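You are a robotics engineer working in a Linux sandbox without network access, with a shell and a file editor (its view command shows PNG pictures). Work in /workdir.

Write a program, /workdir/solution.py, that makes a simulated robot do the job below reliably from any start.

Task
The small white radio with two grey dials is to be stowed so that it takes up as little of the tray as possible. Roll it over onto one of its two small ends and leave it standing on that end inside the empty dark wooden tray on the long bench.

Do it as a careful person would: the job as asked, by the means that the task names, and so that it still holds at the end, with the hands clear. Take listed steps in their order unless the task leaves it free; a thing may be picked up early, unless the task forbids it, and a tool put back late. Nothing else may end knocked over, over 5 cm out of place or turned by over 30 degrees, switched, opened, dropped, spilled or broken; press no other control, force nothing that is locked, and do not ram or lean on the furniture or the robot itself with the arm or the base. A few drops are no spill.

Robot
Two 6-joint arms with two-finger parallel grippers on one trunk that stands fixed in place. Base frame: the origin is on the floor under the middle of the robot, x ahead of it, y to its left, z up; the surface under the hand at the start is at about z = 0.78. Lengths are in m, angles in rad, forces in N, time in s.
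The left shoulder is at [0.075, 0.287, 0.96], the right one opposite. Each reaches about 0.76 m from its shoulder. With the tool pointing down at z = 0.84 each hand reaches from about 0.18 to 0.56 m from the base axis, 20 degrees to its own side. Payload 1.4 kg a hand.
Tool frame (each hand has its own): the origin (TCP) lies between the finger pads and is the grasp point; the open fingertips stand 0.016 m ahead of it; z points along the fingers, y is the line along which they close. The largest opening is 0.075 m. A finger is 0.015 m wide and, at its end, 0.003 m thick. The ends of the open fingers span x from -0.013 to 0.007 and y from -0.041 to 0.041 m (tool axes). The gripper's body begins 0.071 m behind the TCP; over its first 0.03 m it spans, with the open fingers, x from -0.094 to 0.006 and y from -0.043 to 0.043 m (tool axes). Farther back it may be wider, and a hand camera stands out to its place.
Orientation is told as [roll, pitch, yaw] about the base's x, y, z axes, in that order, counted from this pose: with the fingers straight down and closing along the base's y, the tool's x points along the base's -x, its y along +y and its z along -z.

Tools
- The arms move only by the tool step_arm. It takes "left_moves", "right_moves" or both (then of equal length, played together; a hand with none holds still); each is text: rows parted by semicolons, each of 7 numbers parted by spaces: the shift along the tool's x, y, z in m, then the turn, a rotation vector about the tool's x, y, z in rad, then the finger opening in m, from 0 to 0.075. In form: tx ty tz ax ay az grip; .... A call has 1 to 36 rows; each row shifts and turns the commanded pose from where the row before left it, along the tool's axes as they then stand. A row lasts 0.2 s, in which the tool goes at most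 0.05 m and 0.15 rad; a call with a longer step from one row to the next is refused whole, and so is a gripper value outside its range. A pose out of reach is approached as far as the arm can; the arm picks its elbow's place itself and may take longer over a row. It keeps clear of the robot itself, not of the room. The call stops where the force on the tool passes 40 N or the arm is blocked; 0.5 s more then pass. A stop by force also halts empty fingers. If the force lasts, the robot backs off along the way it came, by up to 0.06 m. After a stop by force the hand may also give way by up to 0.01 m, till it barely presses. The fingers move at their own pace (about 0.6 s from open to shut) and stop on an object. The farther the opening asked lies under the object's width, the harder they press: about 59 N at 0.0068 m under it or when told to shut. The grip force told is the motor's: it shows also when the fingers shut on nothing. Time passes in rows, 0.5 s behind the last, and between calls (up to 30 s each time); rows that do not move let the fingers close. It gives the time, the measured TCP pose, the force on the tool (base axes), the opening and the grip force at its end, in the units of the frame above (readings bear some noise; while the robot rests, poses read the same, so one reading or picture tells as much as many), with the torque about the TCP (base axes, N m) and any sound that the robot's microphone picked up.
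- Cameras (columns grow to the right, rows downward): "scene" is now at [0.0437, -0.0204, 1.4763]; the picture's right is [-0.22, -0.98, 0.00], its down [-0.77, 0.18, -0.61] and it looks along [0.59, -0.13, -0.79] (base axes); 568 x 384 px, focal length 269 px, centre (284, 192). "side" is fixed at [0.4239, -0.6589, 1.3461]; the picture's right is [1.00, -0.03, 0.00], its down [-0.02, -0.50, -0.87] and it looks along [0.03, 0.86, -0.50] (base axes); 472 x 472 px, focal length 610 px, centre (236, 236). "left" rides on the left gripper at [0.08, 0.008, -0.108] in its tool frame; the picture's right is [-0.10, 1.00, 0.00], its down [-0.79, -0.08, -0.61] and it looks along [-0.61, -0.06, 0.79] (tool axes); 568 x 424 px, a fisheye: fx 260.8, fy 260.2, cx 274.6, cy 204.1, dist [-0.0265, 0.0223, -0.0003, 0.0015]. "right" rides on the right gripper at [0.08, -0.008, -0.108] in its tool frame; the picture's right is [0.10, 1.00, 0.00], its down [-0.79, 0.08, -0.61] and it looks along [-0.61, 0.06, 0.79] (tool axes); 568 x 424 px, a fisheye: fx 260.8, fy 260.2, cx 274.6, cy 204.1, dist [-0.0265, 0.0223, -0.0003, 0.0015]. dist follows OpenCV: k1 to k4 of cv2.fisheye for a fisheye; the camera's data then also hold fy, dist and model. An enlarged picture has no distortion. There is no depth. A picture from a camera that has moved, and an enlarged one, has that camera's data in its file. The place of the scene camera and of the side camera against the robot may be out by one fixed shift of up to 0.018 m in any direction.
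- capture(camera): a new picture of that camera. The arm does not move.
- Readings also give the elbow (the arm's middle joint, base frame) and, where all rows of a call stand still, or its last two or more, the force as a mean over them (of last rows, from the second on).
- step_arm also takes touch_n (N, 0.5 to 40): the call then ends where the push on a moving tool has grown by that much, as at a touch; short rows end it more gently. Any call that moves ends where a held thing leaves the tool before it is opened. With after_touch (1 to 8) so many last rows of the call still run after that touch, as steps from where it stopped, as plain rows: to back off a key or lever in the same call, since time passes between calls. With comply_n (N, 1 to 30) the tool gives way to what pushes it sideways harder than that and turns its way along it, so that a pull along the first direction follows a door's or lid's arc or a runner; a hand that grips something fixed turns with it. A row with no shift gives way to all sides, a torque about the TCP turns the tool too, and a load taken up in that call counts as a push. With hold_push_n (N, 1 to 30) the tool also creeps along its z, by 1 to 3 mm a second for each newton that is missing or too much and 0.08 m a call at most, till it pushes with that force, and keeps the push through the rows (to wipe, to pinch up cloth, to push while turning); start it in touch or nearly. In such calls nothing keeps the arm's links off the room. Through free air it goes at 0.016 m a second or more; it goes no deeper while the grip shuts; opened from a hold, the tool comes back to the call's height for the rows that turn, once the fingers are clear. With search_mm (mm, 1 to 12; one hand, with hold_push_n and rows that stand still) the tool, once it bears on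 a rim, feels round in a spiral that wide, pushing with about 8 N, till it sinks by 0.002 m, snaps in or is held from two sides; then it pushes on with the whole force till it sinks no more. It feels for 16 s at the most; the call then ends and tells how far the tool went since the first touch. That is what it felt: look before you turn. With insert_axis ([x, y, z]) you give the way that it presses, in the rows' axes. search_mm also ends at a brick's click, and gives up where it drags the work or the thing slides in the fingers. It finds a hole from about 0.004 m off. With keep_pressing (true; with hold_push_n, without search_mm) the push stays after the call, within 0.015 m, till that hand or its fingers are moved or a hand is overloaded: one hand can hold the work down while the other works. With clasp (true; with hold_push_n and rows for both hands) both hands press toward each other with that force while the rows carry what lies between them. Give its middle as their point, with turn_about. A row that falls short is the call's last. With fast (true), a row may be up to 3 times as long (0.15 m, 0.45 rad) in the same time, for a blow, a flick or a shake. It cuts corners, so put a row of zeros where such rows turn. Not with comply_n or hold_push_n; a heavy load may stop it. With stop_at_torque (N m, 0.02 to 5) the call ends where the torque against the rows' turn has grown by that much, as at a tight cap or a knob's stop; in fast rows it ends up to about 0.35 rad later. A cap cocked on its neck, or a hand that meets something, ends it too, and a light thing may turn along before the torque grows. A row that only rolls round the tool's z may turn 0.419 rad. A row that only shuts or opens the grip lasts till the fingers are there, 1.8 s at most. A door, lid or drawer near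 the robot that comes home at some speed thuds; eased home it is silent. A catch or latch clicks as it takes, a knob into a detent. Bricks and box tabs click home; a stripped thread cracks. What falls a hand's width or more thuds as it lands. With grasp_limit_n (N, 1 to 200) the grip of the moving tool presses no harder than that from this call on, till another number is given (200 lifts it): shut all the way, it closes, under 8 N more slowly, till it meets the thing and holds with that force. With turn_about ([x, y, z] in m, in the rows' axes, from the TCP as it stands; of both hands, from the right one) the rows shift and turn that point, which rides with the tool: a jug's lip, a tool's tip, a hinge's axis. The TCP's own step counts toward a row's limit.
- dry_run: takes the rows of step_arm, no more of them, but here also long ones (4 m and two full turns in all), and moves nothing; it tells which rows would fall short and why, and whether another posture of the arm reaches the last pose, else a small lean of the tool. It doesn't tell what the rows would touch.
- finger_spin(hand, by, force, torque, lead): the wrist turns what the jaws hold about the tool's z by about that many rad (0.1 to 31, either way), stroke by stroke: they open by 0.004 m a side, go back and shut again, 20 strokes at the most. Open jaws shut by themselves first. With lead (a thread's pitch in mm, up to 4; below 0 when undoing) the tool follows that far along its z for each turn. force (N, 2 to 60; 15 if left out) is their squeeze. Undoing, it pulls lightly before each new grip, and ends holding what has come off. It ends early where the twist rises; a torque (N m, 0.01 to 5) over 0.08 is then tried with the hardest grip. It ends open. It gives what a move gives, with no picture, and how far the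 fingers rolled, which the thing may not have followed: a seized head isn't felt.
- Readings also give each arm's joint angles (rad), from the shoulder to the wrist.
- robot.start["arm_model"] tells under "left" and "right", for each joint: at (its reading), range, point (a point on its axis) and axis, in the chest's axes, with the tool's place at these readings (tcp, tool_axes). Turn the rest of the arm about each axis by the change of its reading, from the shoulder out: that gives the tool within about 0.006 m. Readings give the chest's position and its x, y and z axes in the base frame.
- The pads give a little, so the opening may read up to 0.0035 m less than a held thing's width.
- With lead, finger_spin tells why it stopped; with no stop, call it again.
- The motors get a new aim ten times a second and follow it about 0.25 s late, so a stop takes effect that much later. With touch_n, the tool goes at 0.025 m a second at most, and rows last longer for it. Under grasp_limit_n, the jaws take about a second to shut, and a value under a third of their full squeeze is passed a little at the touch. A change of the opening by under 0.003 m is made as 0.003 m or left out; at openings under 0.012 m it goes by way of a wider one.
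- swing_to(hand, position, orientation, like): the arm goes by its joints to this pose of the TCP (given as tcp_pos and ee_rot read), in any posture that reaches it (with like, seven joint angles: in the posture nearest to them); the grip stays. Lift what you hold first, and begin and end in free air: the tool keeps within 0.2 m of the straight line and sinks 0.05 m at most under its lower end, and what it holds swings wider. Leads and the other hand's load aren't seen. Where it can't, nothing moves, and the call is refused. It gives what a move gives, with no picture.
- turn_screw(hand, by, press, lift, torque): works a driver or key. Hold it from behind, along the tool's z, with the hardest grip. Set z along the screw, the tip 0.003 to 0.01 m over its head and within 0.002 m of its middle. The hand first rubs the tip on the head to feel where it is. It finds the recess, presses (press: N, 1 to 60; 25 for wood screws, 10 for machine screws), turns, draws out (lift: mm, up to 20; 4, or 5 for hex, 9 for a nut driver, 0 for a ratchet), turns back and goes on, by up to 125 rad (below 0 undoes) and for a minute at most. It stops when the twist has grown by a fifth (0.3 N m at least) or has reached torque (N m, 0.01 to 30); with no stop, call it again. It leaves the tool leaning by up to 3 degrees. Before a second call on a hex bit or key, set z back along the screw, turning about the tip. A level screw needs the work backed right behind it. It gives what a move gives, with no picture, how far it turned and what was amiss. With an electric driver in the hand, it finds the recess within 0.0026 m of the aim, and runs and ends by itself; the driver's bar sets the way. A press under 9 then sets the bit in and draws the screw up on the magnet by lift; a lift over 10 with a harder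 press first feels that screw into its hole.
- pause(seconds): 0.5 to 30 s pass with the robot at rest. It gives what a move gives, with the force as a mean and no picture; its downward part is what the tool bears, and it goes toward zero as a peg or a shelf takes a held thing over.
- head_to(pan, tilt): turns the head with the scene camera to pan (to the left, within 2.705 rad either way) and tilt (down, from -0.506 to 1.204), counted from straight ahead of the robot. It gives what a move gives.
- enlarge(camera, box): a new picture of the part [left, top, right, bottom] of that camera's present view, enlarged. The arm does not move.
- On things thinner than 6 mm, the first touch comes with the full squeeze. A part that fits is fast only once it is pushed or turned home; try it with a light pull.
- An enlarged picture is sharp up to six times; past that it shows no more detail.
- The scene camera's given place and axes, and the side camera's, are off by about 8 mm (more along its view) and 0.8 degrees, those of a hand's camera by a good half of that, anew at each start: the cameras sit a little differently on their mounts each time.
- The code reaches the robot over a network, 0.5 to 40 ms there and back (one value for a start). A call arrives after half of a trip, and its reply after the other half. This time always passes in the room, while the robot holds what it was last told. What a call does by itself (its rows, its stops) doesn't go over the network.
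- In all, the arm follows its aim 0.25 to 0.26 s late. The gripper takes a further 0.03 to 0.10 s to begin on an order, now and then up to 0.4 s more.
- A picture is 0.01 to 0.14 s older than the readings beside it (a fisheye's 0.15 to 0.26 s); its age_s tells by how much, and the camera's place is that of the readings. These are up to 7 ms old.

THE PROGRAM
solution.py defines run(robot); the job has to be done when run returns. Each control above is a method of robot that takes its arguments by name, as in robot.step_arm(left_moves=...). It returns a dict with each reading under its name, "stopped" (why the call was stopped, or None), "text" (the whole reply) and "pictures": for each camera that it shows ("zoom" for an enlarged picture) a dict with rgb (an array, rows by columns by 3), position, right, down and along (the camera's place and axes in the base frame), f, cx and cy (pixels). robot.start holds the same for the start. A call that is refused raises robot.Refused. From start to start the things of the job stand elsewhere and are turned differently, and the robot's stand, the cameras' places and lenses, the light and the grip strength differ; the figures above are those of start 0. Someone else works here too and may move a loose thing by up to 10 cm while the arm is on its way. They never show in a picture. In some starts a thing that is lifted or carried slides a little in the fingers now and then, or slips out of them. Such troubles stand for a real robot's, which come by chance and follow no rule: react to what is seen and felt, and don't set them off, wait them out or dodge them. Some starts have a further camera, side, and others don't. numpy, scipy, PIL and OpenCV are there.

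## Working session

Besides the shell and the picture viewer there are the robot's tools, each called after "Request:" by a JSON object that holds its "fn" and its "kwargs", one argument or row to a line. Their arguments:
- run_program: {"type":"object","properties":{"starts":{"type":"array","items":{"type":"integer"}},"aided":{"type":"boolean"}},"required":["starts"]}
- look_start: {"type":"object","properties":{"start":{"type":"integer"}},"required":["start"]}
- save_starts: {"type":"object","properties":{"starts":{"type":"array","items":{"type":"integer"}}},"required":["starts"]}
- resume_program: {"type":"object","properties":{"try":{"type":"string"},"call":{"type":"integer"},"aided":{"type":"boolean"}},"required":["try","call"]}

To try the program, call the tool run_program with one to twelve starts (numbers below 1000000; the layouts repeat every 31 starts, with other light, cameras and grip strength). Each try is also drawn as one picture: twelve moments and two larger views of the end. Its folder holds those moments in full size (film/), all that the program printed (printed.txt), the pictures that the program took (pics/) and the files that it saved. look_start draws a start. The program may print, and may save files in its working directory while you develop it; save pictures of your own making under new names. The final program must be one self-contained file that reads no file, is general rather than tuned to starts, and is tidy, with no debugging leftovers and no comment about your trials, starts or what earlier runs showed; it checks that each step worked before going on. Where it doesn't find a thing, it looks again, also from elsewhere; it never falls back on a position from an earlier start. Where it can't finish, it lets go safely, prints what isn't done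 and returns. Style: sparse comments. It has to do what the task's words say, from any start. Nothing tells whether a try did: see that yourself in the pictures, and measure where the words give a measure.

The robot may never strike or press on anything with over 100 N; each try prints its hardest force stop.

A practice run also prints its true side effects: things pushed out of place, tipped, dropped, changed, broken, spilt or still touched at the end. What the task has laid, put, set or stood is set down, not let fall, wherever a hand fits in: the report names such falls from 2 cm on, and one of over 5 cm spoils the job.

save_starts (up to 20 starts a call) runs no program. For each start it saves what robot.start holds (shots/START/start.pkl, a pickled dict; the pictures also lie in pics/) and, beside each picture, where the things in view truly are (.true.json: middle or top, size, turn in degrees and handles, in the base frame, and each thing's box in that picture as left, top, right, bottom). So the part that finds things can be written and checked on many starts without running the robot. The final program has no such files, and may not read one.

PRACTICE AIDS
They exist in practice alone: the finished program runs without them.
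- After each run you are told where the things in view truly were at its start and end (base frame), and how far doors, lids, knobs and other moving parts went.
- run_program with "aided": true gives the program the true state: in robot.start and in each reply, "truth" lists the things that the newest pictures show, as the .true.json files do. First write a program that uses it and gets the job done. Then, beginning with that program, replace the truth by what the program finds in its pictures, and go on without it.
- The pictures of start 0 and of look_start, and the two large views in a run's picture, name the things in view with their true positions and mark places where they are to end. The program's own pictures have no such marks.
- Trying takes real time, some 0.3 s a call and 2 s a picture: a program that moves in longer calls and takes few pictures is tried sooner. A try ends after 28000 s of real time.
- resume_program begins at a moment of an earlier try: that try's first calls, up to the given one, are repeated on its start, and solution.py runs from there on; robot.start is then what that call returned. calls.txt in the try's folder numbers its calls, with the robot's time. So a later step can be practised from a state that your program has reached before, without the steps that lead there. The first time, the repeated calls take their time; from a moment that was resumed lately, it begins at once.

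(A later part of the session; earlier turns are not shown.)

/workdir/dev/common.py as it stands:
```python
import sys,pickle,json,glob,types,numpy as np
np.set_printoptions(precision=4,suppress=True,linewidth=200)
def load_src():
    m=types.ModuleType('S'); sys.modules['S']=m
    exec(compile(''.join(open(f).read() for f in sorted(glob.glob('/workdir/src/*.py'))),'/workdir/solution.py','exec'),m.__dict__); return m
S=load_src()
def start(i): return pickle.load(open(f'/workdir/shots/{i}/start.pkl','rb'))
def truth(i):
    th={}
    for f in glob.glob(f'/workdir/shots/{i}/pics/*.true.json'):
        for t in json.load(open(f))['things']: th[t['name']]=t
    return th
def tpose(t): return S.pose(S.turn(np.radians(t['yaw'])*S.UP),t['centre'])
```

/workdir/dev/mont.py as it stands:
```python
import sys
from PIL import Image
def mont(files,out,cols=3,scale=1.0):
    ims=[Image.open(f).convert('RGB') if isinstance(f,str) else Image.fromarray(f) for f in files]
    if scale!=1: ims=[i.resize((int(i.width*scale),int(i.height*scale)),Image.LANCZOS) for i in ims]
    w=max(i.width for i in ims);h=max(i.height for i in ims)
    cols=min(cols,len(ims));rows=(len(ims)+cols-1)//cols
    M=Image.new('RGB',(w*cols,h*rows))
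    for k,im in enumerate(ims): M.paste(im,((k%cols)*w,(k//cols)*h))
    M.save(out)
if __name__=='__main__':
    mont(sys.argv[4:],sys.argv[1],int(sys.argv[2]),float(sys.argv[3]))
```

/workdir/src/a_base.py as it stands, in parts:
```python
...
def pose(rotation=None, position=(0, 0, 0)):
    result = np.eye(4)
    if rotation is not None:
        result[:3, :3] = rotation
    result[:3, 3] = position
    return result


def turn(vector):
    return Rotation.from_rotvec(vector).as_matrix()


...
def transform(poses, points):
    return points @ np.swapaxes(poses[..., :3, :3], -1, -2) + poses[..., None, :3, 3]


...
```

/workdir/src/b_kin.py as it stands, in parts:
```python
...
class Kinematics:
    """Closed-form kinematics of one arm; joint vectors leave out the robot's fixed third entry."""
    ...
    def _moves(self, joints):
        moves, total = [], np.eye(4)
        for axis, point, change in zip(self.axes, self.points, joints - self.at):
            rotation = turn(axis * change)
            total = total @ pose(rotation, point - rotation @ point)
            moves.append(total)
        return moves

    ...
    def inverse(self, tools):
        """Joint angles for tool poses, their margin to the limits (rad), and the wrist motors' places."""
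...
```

View /workdir/runs/006_start2/film.png

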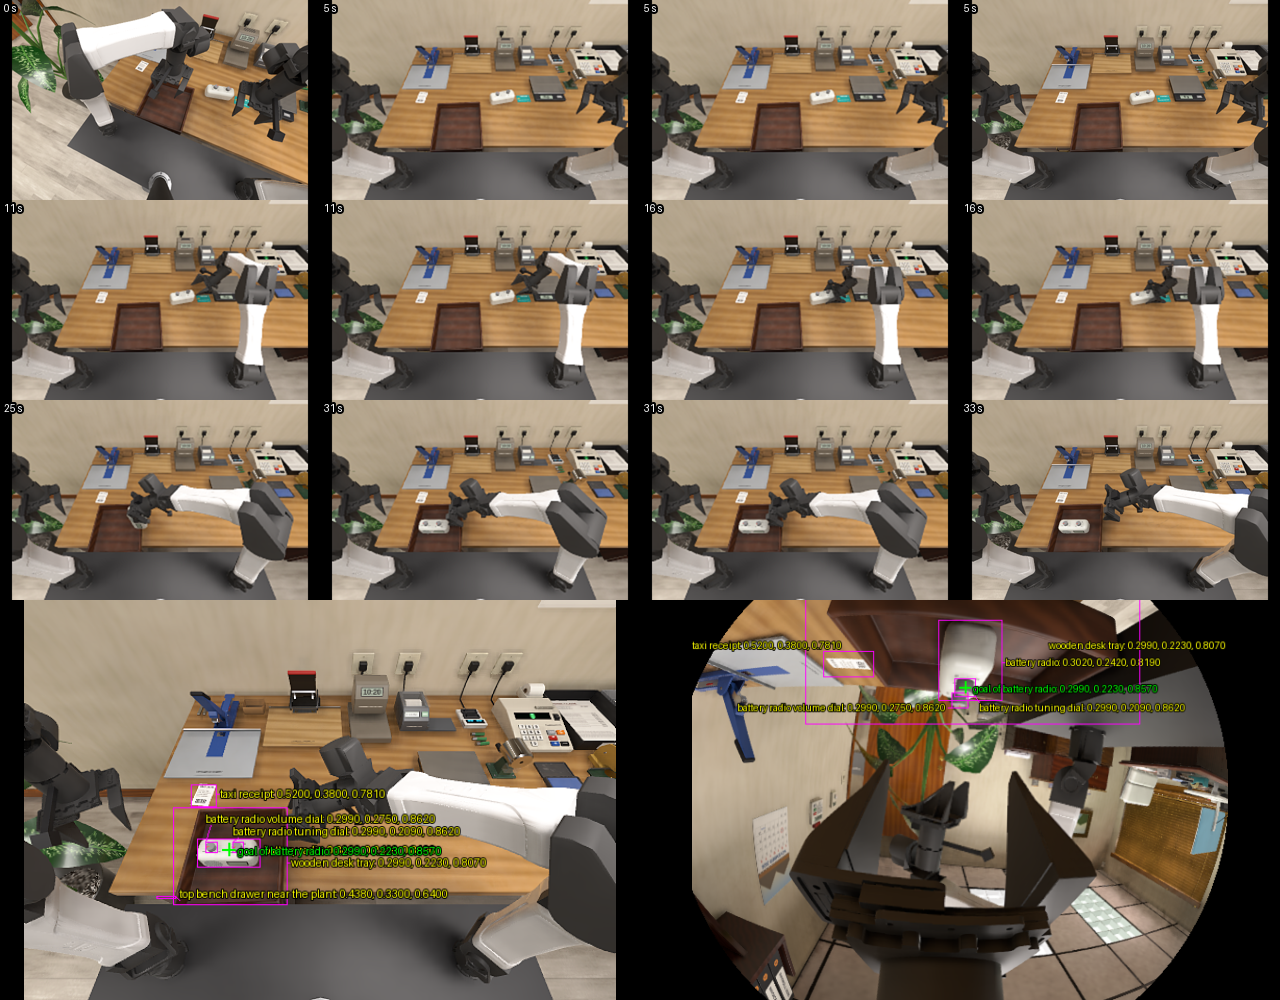

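```bash
cd /workdir; cat > dev/showlog.py <<'E'
from common import *
def load(run): return pickle.load(open(f'/workdir/runs/{run}/log.pkl','rb'))
def thing(e,name):
    T=e.get('truth') or []
    for t in (T if isinstance(T,list) else T['things']):
        if t['name']==name: return t
if __name__=='__main__':
    s,L=load(sys.argv[1]); side=sys.argv[2]
    for n,name,kw,e in L:
        if name=='mark': print('---',kw); continue
        if name in('capture','enlarge'):
            t=thing(e,'wooden desk tray'); print(n,name,kw.get('camera'),t and t['centre']); continue
        if side+'_tcp_pos' in e: print(n,name,e['time_s'],e[side+'_tcp_pos'],e[side+'_joint angles'],e[side+'_contact_force'],e[side+'_ft_torque'],e['stopped'] or '')
E
cd dev; python3 showlog.py 006_start2 right; python3 showlog.py 006_start1 right | tail -32
```

```text
1 step_arm 2.3 [0.2714, -0.192, 1.026] [0.396, 0.035, 0.0, 1.609, 1.501, 1.564, 0.393] [-0.3, -1.3, -0.8] [0.02, 0.0, 0.03] 
2 step_arm 4.0 [0.265, -0.4246, 1.0131] [-0.545, 0.04, 0.0, 1.651, 1.438, 1.576, 0.005] [-1.1, 2.4, -0.1] [0.03, 0.03, -0.04] 
3 head_to 5.3 [0.2648, -0.4247, 1.013] [-0.545, 0.04, 0.0, 1.651, 1.438, 1.574, 0.005] [-0.9, 0.7, 0.8] [-0.03, 0.01, -0.01] 
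--- overview
4 capture scene [0.311, 0.118, 0.807]
--- zoom radio
5 enlarge scene [0.311, 0.118, 0.807]
6 step_arm 9.1 [0.507, -0.2041, 0.9316] [-0.066, 0.962, 0.0, 0.827, 1.536, 0.995, 1.232] [-11.7, 1.1, -0.7] [-0.1, -0.07, 0.1] 
7 step_arm 10.1 [0.5087, -0.2043, 0.8925] [-0.066, 0.974, 0.0, 0.958, 1.384, 0.995, 1.237] [4.7, 0.0, 0.6] [-0.04, 0.03, 0.0] 
8 step_arm 10.8 [0.5073, -0.2026, 0.8875] [-0.065, 0.997, 0.0, 0.946, 1.398, 0.988, 1.239] [-5.3, -0.1, -0.5] [-0.04, -0.03, 0.01] 
--- pre
9 capture right [0.311, 0.118, 0.807]
10 step_arm 11.7 [0.5039, -0.185, 0.8586] [-0.028, 0.99, 0.0, 1.07, 1.253, 0.984, 1.281] [3.6, -0.7, 0.5] [-0.04, -0.01, 0.04] 
11 step_arm 12.4 [0.5026, -0.1834, 0.8552] [-0.024, 0.984, 0.0, 1.094, 1.23, 0.981, 1.29] [4.5, -1.6, -0.8] [-0.04, 0.01, 0.06] 
12 step_arm 13.1 [0.504, -0.1828, 0.8585] [-0.023, 0.977, 0.0, 1.094, 1.229, 0.981, 1.29] [9.4, -1.2, -2.3] [-0.11, 0.05, 0.01] 
--- near
13 capture right [0.311, 0.118, 0.807]
14 step_arm 14.8 [0.5011, -0.1567, 0.8251] [0.033, 0.988, 0.0, 1.208, 1.049, 0.977, 1.353] [-1.0, -0.5, 1.9] [-0.02, -0.03, 0.05] 
15 step_arm 15.7 [0.496, -0.1544, 0.816] [0.037, 1.005, 0.0, 1.218, 1.045, 0.972, 1.37] [-9.9, 0.5, 2.7] [-0.11, -0.04, -0.01] 
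16 step_arm 16.4 [0.496, -0.1544, 0.8161] [0.037, 1.005, 0.0, 1.218, 1.047, 0.972, 1.365] [-6.5, 0.9, 0.5] [-0.08, -0.04, -0.04] 
--- at
17 capture right [0.311, 0.118, 0.807]
18 step_arm 17.8 [0.4972, -0.1543, 0.8162] [0.037, 1.009, 0.0, 1.211, 1.047, 0.972, 1.363] [0.9, -0.5, 0.6] [-0.02, 0.05, 0.07] 
--- shut
19 capture right [0.311, 0.118, 0.807]
20 step_arm 19.3 [0.4936, -0.1609, 0.8854] [0.035, 0.92, 0.0, 1.073, 1.311, 1.019, 1.361] [-0.5, -0.1, -7.2] [-0.03, -0.07, -0.01] 
--- lifted
21 capture right [0.311, 0.118, 0.807]
22 step_arm 25.4 [0.3103, 0.104, 0.9327] [0.876, 0.333, 0.0, 1.813, 0.244, 1.052, -0.44] [0.5, 1.8, -4.8] [0.04, -0.05, -0.07] 
--- over
23 capture right [0.299, 0.223, 0.807]
24 step_arm 26.5 [0.3123, 0.1186, 0.93] [0.878, 0.337, 0.0, 1.902, 0.028, 1.012, -0.422] [1.0, -1.8, 9.3] [-0.55, 0.28, 0.09] 
25 step_arm 27.4 [0.3117, 0.1234, 0.9276] [0.878, 0.351, 0.0, 1.915, -0.023, 0.983, -0.424] [-1.2, -2.9, 11.3] [-0.52, 0.43, 0.01] 
26 step_arm 28.4 [0.3128, 0.1241, 0.9261] [0.876, 0.354, 0.0, 1.922, -0.044, 0.983, -0.426] [-5.5, -4.9, 13.4] [-0.53, 0.58, -0.09] 
--- low
27 capture right [0.299, 0.223, 0.807]
--- zoom low
28 enlarge scene [0.299, 0.223, 0.807]
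29 step_arm 29.6 [0.3097, 0.1307, 0.9266] [0.878, 0.368, 0.0, 1.922, -0.082, 0.949, -0.401] [1.2, 1.4, -0.9] [-0.03, 0.2, 0.03] stopped in row 3 (right hand): the force on the tool changed by as much as was asked; the commanded pose now lies on the row's line, as far along as the tool got
--- touch
30 capture right [0.299, 0.223, 0.807]
31 step_arm 30.9 [0.311, 0.1293, 0.9252] [0.878, 0.368, 0.0, 1.922, -0.075, 0.956, -0.414] [0.1, 1.0, -1.1] [0.1, 0.03, 0.03] 
--- open
32 capture right [0.299, 0.223, 0.807]
33 step_arm 33.3 [0.3167, 0.0564, 0.9665] [0.74, 0.131, 0.0, 2.023, 0.131, 0.874, -0.527] [2.7, 2.6, 0.4] [0.0, -0.06, -0.09] 
--- back
34 capture right [0.299, 0.223, 0.807]
--- zoom end
35 enlarge scene [0.299, 0.223, 0.807]
14 step_arm 14.5 [0.525, -0.087, 0.8209] [0.332, 0.665, 0.0, 1.735, 0.061, 1.15, -0.461] [-4.6, -1.7, 1.4] [-0.01, 0.04, 0.04] 
15 step_arm 15.2 [0.5289, -0.084, 0.8214] [0.335, 0.675, 0.0, 1.721, 0.054, 1.152, -0.457] [0.4, -0.2, 2.1] [-0.01, 0.11, -0.02] 
16 step_arm 16.0 [0.531, -0.082, 0.8224] [0.34, 0.675, 0.0, 1.723, 0.038, 1.162, -0.452] [1.0, -1.2, 1.7] [0.01, 0.08, 0.09] 
--- at
17 capture right [0.436, 0.173, 0.807]
18 step_arm 17.3 [0.5316, -0.0825, 0.8224] [0.34, 0.675, 0.0, 1.723, 0.038, 1.166, -0.454] [0.3, -1.5, 1.8] [-0.03, 0.06, 0.01] 
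--- shut
19 capture right [0.436, 0.173, 0.807]
20 step_arm 18.9 [0.5097, -0.0924, 0.8814] [0.337, 0.559, 0.0, 1.595, 0.407, 1.168, -0.454] [3.7, 1.6, -7.8] [0.05, 0.01, 0.07] 
--- lifted
21 capture right [0.436, 0.173, 0.807]
22 step_arm 24.3 [0.374, 0.1487, 0.9322] [1.216, 1.026, 0.0, 0.754, 1.237, 2.262, -1.812] [-2.8, -11.8, -6.0] [0.13, 0.18, 0.03] 
--- over
23 capture right [0.424, 0.225, 0.807]
24 step_arm 25.4 [0.3739, 0.1477, 0.8848] [1.216, 1.038, 0.0, 0.922, 1.059, 2.262, -1.81] [0.4, 4.5, -3.2] [0.01, 0.17, -0.09] 
25 step_arm 26.4 [0.3798, 0.1492, 0.8913] [1.22, 1.033, 0.0, 0.946, 1.007, 2.334, -1.827] [0.3, -1.2, -5.3] [0.09, 0.14, -0.02] 
26 step_arm 27.1 [0.3806, 0.1493, 0.9008] [1.218, 1.021, 0.0, 0.937, 1.019, 2.337, -1.824] [1.7, 6.5, -6.8] [0.01, 0.16, 0.02] 
--- low
27 capture right [0.424, 0.225, 0.807]
--- zoom low
28 enlarge scene [0.424, 0.225, 0.807]
29 step_arm 28.1 [0.3732, 0.1464, 0.8805] [1.218, 1.037, 0.0, 0.944, 1.042, 2.272, -1.822] [0.9, 1.4, -2.5] [-0.02, 0.08, -0.03] stopped in row 2 (right hand): the force on the tool changed by as much as was asked; the commanded pose now lies on the row's line, as far along as the tool got
--- touch
30 capture right [0.424, 0.225, 0.807]
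31 step_arm 29.4 [0.3782, 0.1474, 0.8883] [1.218, 1.037, 0.0, 0.942, 1.025, 2.316, -1.824] [0.4, 2.2, -1.2] [0.02, 0.16, 0.04] 
--- open
32 capture right [0.424, 0.225, 0.807]
33 step_arm 31.8 [0.3223, 0.1591, 0.962] [1.333, 1.011, 0.0, 0.702, 1.374, 2.339, -1.667] [-1.4, -12.5, -2.7] [0.08, 0.05, 0.05] 
--- back
34 capture right [0.424, 0.225, 0.807]
--- zoom end
35 enlarge scene [0.424, 0.225, 0.807]
```

```bash
cd /workdir/dev; cat > sag.py <<'E'
from showlog import *
from scipy.spatial.transform import Rotation as Rot
def toolof(e,side): return S.pose(Rot.from_euler('xyz',e[side+'_ee_rot']).as_matrix()@S.TOOL_DOWN,e[side+'_tcp_pos'])
def true_radio(e):
    r=thing(e,'battery radio');a=thing(e,'battery radio volume dial');b=thing(e,'battery radio tuning dial')
    if not r or not (a or b): return None
    z=-np.array((a or b)['axis']);z/=np.linalg.norm(z);c=np.array(r['centre'])
    if a and b: x=np.array(b['centre'])-a['centre']
    else:
        d=np.array((a or b)['centre'])-c; d-=z*(d@z); d/=np.linalg.norm(d); sg=-1 if a else 1
        x=S.turn(z*sg*np.arctan2(.003,.033))@d*sg
    x-=z*(x@z);x/=np.linalg.norm(x)
    return S.pose(np.column_stack([x,np.cross(z,x),z]),c)
def torque(arm,q,p):
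    M=arm._moves(q)
    return np.array([ (m[:3,:3]@a)@np.cross(p-S.transform(m,pt[None])[0],[0,0,-1.]) for m,a,pt in zip(M,arm.axes,arm.points)])
if __name__=='__main__':
  for run in sys.argv[2:]:
    s,L=load(run);side=sys.argv[1]
    arm=S.Kinematics(s['arm_model'][side],np.array(s['chest position']));aim=toolof(s,side)
    for n,name,kw,e in L:
        if name=='mark': print('---',kw); continue
        if name=='capture':
            R=true_radio(e)
            if R is not None: 
                G=np.linalg.inv(T)@R; print('    radio in tool',G[:3,3],G[:3,0],G[:3,1],'long',R[:3,0])
        if name=='step_arm' and side+'_moves' in kw:
            for row in kw[side+'_moves'].split(';'):
                v=np.array(row.split(),float);aim=aim@S.pose(S.turn(v[3:6]),v[:3])
            T=toolof(e,side);q=np.array(e[side+'_joint angles'])[arm.MOVING]
            print(n,np.round(q-arm.inverse(aim)[0],3),np.round(torque(arm,q,T[:3,3]+0.015*T[:3,2]),3),np.round(q-arm.inverse(T)[0],3))
            if e['stopped']: break
E
python3 sag.py right 006_start1 006_start2; python3 - <<'E'
from showlog import *
s,L=load('006_start1')
for n,name,kw,e in L:
    if n==23 and name=='capture': print(e['truth'][:3])
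E
```

```text
2 [ 0.     0.009 -0.01   0.007  0.009 -0.003] [ 0.     0.22   0.205 -0.046 -0.002  0.   ] [-0.001  0.001 -0.002  0.     0.     0.   ]
--- overview
--- zoom radio
6 [-0.004 -0.007 -0.005  0.015  0.005 -0.   ] [0.    0.448 0.36  0.12  0.048 0.   ] [ 0.    -0.     0.001  0.001 -0.001 -0.001]
7 [-0.004 -0.006 -0.018  0.02   0.006 -0.001] [0.    0.45  0.347 0.121 0.048 0.   ] [ 0.     0.001  0.    -0.001 -0.    -0.002]
8 [-0.004 -0.01  -0.007  0.002  0.006  0.   ] [ 0.     0.448  0.345  0.122  0.049 -0.   ] [-0.    -0.    -0.002 -0.001  0.    -0.001]
--- pre
    radio in tool [-0.0114  0.0004  0.1013] [-0.7024  0.003   0.7118] [-0.0019  1.     -0.0061] long [0.5855 0.8107 0.    ]
10 [-0.005 -0.01   0.007  0.01  -0.011 -0.006] [ 0.     0.466  0.338  0.121  0.048 -0.001] [ 0.     0.    -0.002  0.001  0.001  0.   ]
11 [-0.006 -0.009  0.005  0.007 -0.007 -0.003] [ 0.     0.472  0.342  0.124  0.046 -0.   ] [-0.001  0.     0.     0.    -0.001  0.   ]
12 [-0.005 -0.009  0.     0.003 -0.002 -0.001] [ 0.     0.472  0.342  0.125  0.046 -0.   ] [-0.001  0.    -0.001  0.002 -0.    -0.   ]
--- near
    radio in tool [-0.0089  0.0023  0.0668] [-0.7038  0.0077  0.7103] [ 0.0009  1.     -0.0099] long [0.5855 0.8107 0.    ]
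14 [-0.005 -0.011  0.006  0.013 -0.007 -0.006] [ 0.     0.498  0.335  0.125  0.044 -0.   ] [ 0.    -0.    -0.001  0.002 -0.001 -0.002]
15 [-0.007 -0.012 -0.001  0.016 -0.011 -0.006] [ 0.     0.503  0.338  0.127  0.043 -0.   ] [-0.    -0.     0.    -0.001 -0.001 -0.001]
16 [-0.004 -0.013 -0.007  0.007 -0.004 -0.002] [0.    0.506 0.341 0.131 0.042 0.   ] [-0.    -0.     0.001 -0.002 -0.001  0.   ]
--- at
    radio in tool [-0.0059  0.0019  0.0166] [-0.6996  0.0057  0.7146] [-0.004   0.9999 -0.0119] long [0.5855 0.8107 0.    ]
18 [-0.004 -0.013 -0.007  0.007 -0.    -0.004] [0.    0.506 0.341 0.131 0.041 0.001] [-0.    -0.     0.     0.    -0.    -0.001]
--- shut
    radio in tool [-0.0057  0.0049  0.0163] [-0.6995 -0.0016  0.7147] [-0.0116  0.9999 -0.0091] long [0.5927 0.8054 0.    ]
20 [-0.     0.037  0.028  0.042  0.011  0.001] [ 0.     0.481  0.341  0.103  0.045 -0.002] [ 0.001  0.001 -0.001  0.     0.001  0.001]
--- lifted
    radio in tool [-0.0047  0.0071  0.0193] [-0.7237  0.0206  0.6898] [ 0.0105  0.9998 -0.0189] long [ 0.5738  0.8162 -0.068 ]
22 [-0.003  0.021  0.01   0.019 -0.079  0.007] [ 0.     0.511  0.286  0.033 -0.147 -0.001] [-0.001 -0.    -0.001 -0.    -0.001  0.   ]
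--- over
    radio in tool [-0.0088 -0.0084  0.0147] [-0.6586 -0.0446  0.7511] [-0.0608  0.9981  0.0059] long [-0.0171  0.0156 -0.9997]
24 [-0.003  0.022 -0.003  0.033 -0.079  0.009] [ 0.     0.51   0.283  0.034 -0.147 -0.002] [-0.    -0.001  0.002 -0.    -0.001  0.001]
25 [-0.003  0.041  0.011  0.021 -0.085  0.004] [ 0.     0.514  0.287  0.038 -0.154 -0.001] [ 0.001 -0.003  0.005 -0.005  0.002 -0.002]
26 [-0.008  0.051  0.015  0.02  -0.091  0.   ] [ 0.     0.514  0.289  0.04  -0.154 -0.001] [-0.001  0.    -0.    -0.    -0.     0.001]
--- low
    radio in tool [-0.008  -0.0067  0.0142] [-0.6567 -0.0563  0.7521] [-0.0702  0.9974  0.0134] long [ 0.0685  0.0317 -0.9971]
--- zoom low
29 [-0.008  0.022 -0.093  0.204 -0.156  0.002] [ 0.     0.509  0.281  0.033 -0.148 -0.002] [-0.     0.    -0.001  0.001  0.     0.   ]
2 [ 0.005 -0.01  -0.005  0.003  0.005  0.005] [ 0.     0.22   0.21  -0.041 -0.     0.   ] [-0.002  0.    -0.001  0.     0.    -0.002]
--- overview
    radio in tool [-0.0415  0.3676  0.1968] [ 0.6927  0.7211 -0.0119] [ 0.7211 -0.6928 -0.0052] long [-0.2137  0.9769  0.    ]
--- zoom radio
6 [-0.002 -0.011  0.003  0.005  0.009 -0.008] [ 0.     0.417  0.201 -0.051  0.131 -0.   ] [-0.    -0.     0.001  0.    -0.001 -0.001]
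7 [-0.002 -0.014  0.003 -0.002  0.009 -0.003] [ 0.     0.419  0.201 -0.049  0.131 -0.001] [ 0.001  0.002 -0.004  0.003  0.001 -0.002]
8 [-0.003 -0.006 -0.003  0.007  0.011 -0.003] [ 0.     0.418  0.196 -0.054  0.132  0.001] [-0.     0.003 -0.004  0.003  0.001 -0.001]
--- pre
    radio in tool [0.0147 0.0018 0.0989] [ 0.8184 -0.0057  0.5746] [-0.0103 -0.9999  0.0048] long [-0.2137  0.9769  0.    ]
10 [-0.005  0.01  -0.015  0.016  0.005 -0.008] [ 0.     0.418  0.198 -0.047  0.134  0.   ] [-0.001 -0.002  0.004 -0.003 -0.001  0.002]
11 [-0.004  0.016 -0.009  0.011  0.008 -0.009] [ 0.     0.418  0.198 -0.046  0.134  0.   ] [ 0.    -0.001  0.001 -0.001 -0.002 -0.001]
12 [-0.004  0.015 -0.     0.004  0.012 -0.007] [ 0.     0.419  0.201 -0.043  0.134  0.   ] [ 0.    -0.     0.001  0.001 -0.001 -0.001]
--- near
    radio in tool [0.0153 0.     0.0636] [ 0.8214 -0.0067  0.5704] [-0.0046 -1.     -0.0052] long [-0.2137  0.9769  0.    ]
14 [-0.003 -0.015 -0.002  0.001  0.007 -0.008] [ 0.     0.424  0.204 -0.03   0.136 -0.001] [-0.     0.001  0.     0.001 -0.001  0.   ]
15 [-0.003 -0.013  0.005 -0.003  0.009  0.001] [ 0.     0.42   0.197 -0.034  0.137  0.   ] [-0.    -0.    -0.001 -0.001  0.     0.001]
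16 [-0.002 -0.01   0.013 -0.003  0.011  0.004] [ 0.     0.42   0.197 -0.034  0.137  0.   ] [-0.    -0.    -0.001  0.001  0.     0.001]
--- at
    radio in tool [0.0153 0.0021 0.012 ] [ 0.819  -0.0077  0.5738] [-0.0119 -0.9999  0.0036] long [-0.2137  0.9769  0.    ]
18 [-0.002 -0.006  0.006 -0.003  0.011  0.002] [ 0.     0.421  0.197 -0.034  0.137  0.   ] [-0.    -0.     0.    -0.001  0.001  0.001]
--- shut
    radio in tool [ 0.0157 -0.0011  0.0124] [0.8191 0.0116 0.5736] [ 0.0052 -0.9999  0.0127] long [-0.1961  0.9806  0.    ]
20 [-0.001  0.036  0.03  -0.024  0.049  0.   ] [ 0.     0.416  0.206 -0.042  0.13   0.002] [-0.001 -0.002  0.004 -0.002 -0.001 -0.   ]
--- lifted
    radio in tool [ 0.0154 -0.0001  0.0139] [0.8184 0.0043 0.5747] [-0.0026 -0.9999  0.0111] long [-0.2103  0.9767 -0.0425]
22 [-0.003  0.035  0.005  0.042  0.031  0.004] [ 0.     0.46   0.373  0.135  0.054 -0.002] [ 0.    -0.001 -0.001  0.001  0.002 -0.   ]
--- over
    radio in tool [0.0169 0.0025 0.0138] [ 0.832  -0.0103  0.5547] [ 0.0061 -0.9996 -0.0278] long [-0.031  -0.0989 -0.9946]
24 [-0.001 -0.034 -0.024  0.017 -0.009  0.021] [ 0.     0.473  0.386  0.156  0.052 -0.   ] [-0.001  0.001 -0.002  0.002 -0.001 -0.001]
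25 [-0.    -0.057 -0.032 -0.019 -0.047  0.042] [0.    0.476 0.386 0.159 0.053 0.001] [ 0.     0.001  0.    -0.    -0.001 -0.   ]
26 [-0.002 -0.076 -0.038 -0.07  -0.084  0.056] [0.    0.478 0.386 0.161 0.053 0.   ] [-0.    -0.001  0.001 -0.003  0.002  0.001]
--- low
    radio in tool [0.0122 0.005  0.0108] [ 0.8783 -0.0302  0.4772] [-0.0277 -0.9995 -0.0123] long [ 0.0452 -0.039  -0.9982]
--- zoom low
29 [-0.    -0.181 -0.097  0.07  -0.118  0.081] [ 0.     0.481  0.386  0.162  0.055 -0.   ] [-0.001 -0.001 -0.     0.001 -0.001 -0.   ]
[{'name': 'battery radio', 'centre': [0.378, 0.156, 0.915], 'size': [0.15, 0.06, 0.07], 'yaw': 118.0, 'tilt': 89, 'foot_top_z': [0.839, 0.991]}, {'name': 'wooden desk tray', 'centre': [0.424, 0.225, 0.807], 'size': [0.25, 0.27, 0.055], 'yaw': 0.0, 'tilt': 0, 'foot_top_z': [0.78, 0.835]}, {'name': 'battery radio volume dial', 'centre': [0.336, 0.167, 0.949], 'handles': [[0.335, 0.167, 0.949]], 'moves': 'turns', 'axis': [0.98, -0.21, -0.02], 'pivot': [0.344, 0.165, 0.948], 'now': 0.0, 'shut_open': [0.0, 240.0]}]
```

```bash
cd /workdir; a=runs/006_start1/pics; b=runs/006_start2/pics; python3 dev/mont.py dev/m.png 4 0.8 $a/009_right.png $a/013_right.png $a/019_right.png $a/023_right.png $a/027_right.png $a/028_zoom.png $a/034_right.png $a/035_zoom.png $b/009_right.png $b/013_right.png $b/019_right.png $b/028_zoom.png
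```

```text
Traceback (most recent call last):
  File "/workdir/dev/mont.py", line 12, in <module>
    mont(sys.argv[4:],sys.argv[1],int(sys.argv[2]),float(sys.argv[3]))
    ~~~~^^^^^^^^^^^^^^^^^^^^^^^^^^^^^^^^^^^^^^^^^^^^^^^^^^^^^^^^^^^^^^
  File "/workdir/dev/mont.py", line 4, in mont
    ims=[Image.open(f).convert('RGB') if isinstance(f,str) else Image.fromarray(f) for f in files]
         ~~~~~~~~~~^^^
FileNotFoundError: [Errno 2] No such file or directory: 'runs/006_start1/pics/009_right.png'
```

View /workdir/dev/m.png

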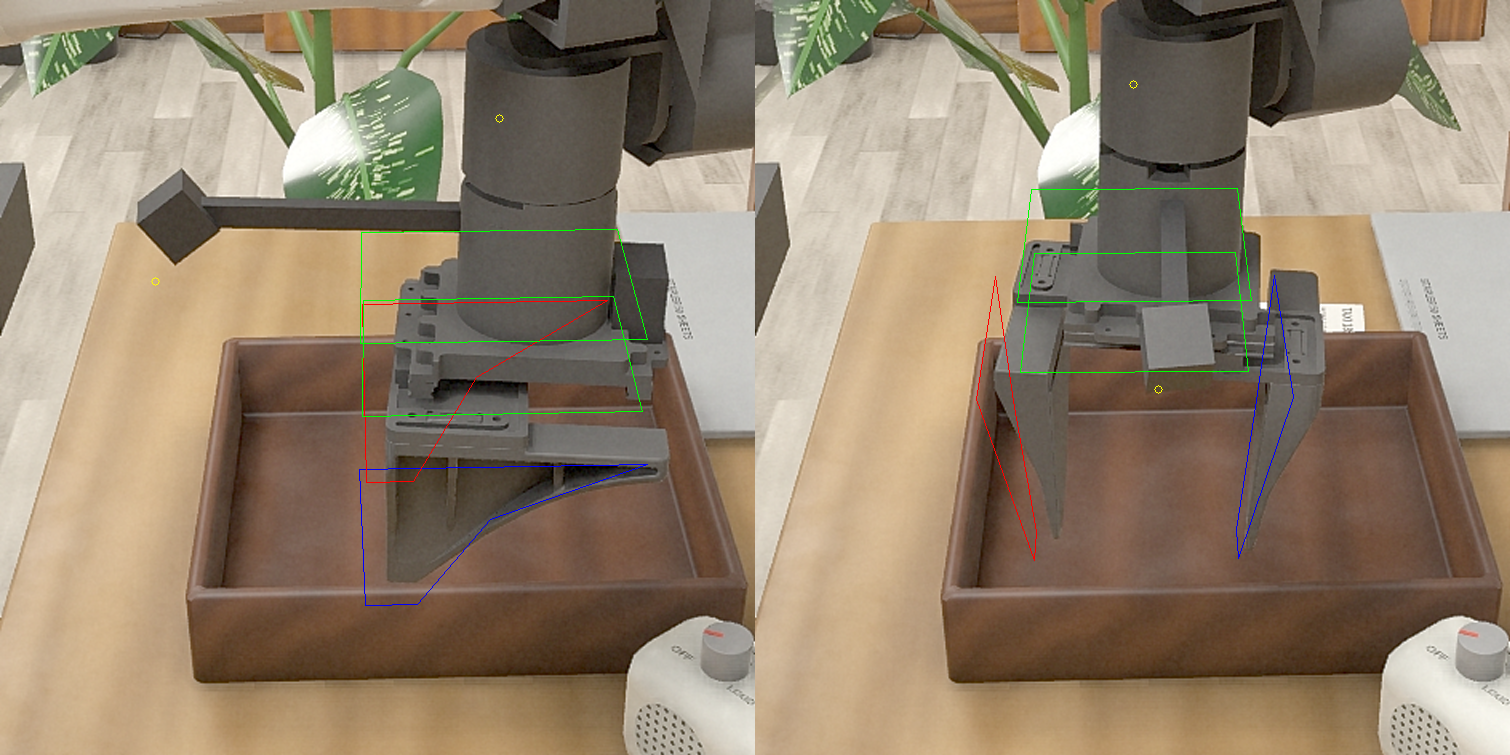

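```bash
cd /workdir; ls runs/006_start1/pics | tr '\n' ' '; echo; ls runs/006_start2/pics | tr '\n' ' '; du -sh runs; df -h /workdir | tail -1
```

```text
000_left.json 000_left.png 000_right.json 000_right.png 000_scene.json 000_scene.png 000_side.json 000_side.png 004_scene.json 004_scene.png 005_zoom.json 005_zoom.png 010_right.json 010_right.png 014_right.json 014_right.png 019_right.json 019_right.png 021_right.json 021_right.png 023_right.json 023_right.png 026_right.json 026_right.png 030_right.json 030_right.png 031_zoom.json 031_zoom.png 033_right.json 033_right.png 036_right.json 036_right.png 038_right.json 038_right.png 039_zoom.json 039_zoom.png 
000_left.json 000_left.png 000_right.json 000_right.png 000_scene.json 000_scene.png 000_side.json 000_side.png 005_scene.json 005_scene.png 006_zoom.json 006_zoom.png 011_right.json 011_right.png 015_right.json 015_right.png 020_right.json 020_right.png 022_right.json 022_right.png 024_right.json 024_right.png 027_right.json 027_right.png 031_right.json 031_right.png 032_zoom.json 032_zoom.png 034_right.json 034_right.png 037_right.json 037_right.png 039_right.json 039_right.png 040_zoom.json 040_zoom.png 40M	runs
/dev/vda        252G  1.6G   80G   2% /
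```

```bash
cd /workdir; head -12 runs/006_start1/calls.txt; a=runs/006_start1/pics; b=runs/006_start2/pics; python3 dev/mont.py dev/m.png 4 0.8 $a/010_right.png $a/014_right.png $a/021_right.png $a/026_right.png $a/030_right.png $a/031_zoom.png $a/038_right.png $a/039_zoom.png $b/011_right.png $b/015_right.png $b/022_right.png $b/032_zoom.png
```

```text
1 2.4 s step_arm
2 3.7 s step_arm
3 4.8 s head_to
4 4.8 s capture
5 4.8 s enlarge
6 8.9 s step_arm
7 9.8 s step_arm
8 10.5 s step_arm
9 10.5 s capture
10 11.5 s step_arm
11 12.2 s step_arm
12 12.9 s step_arm
```

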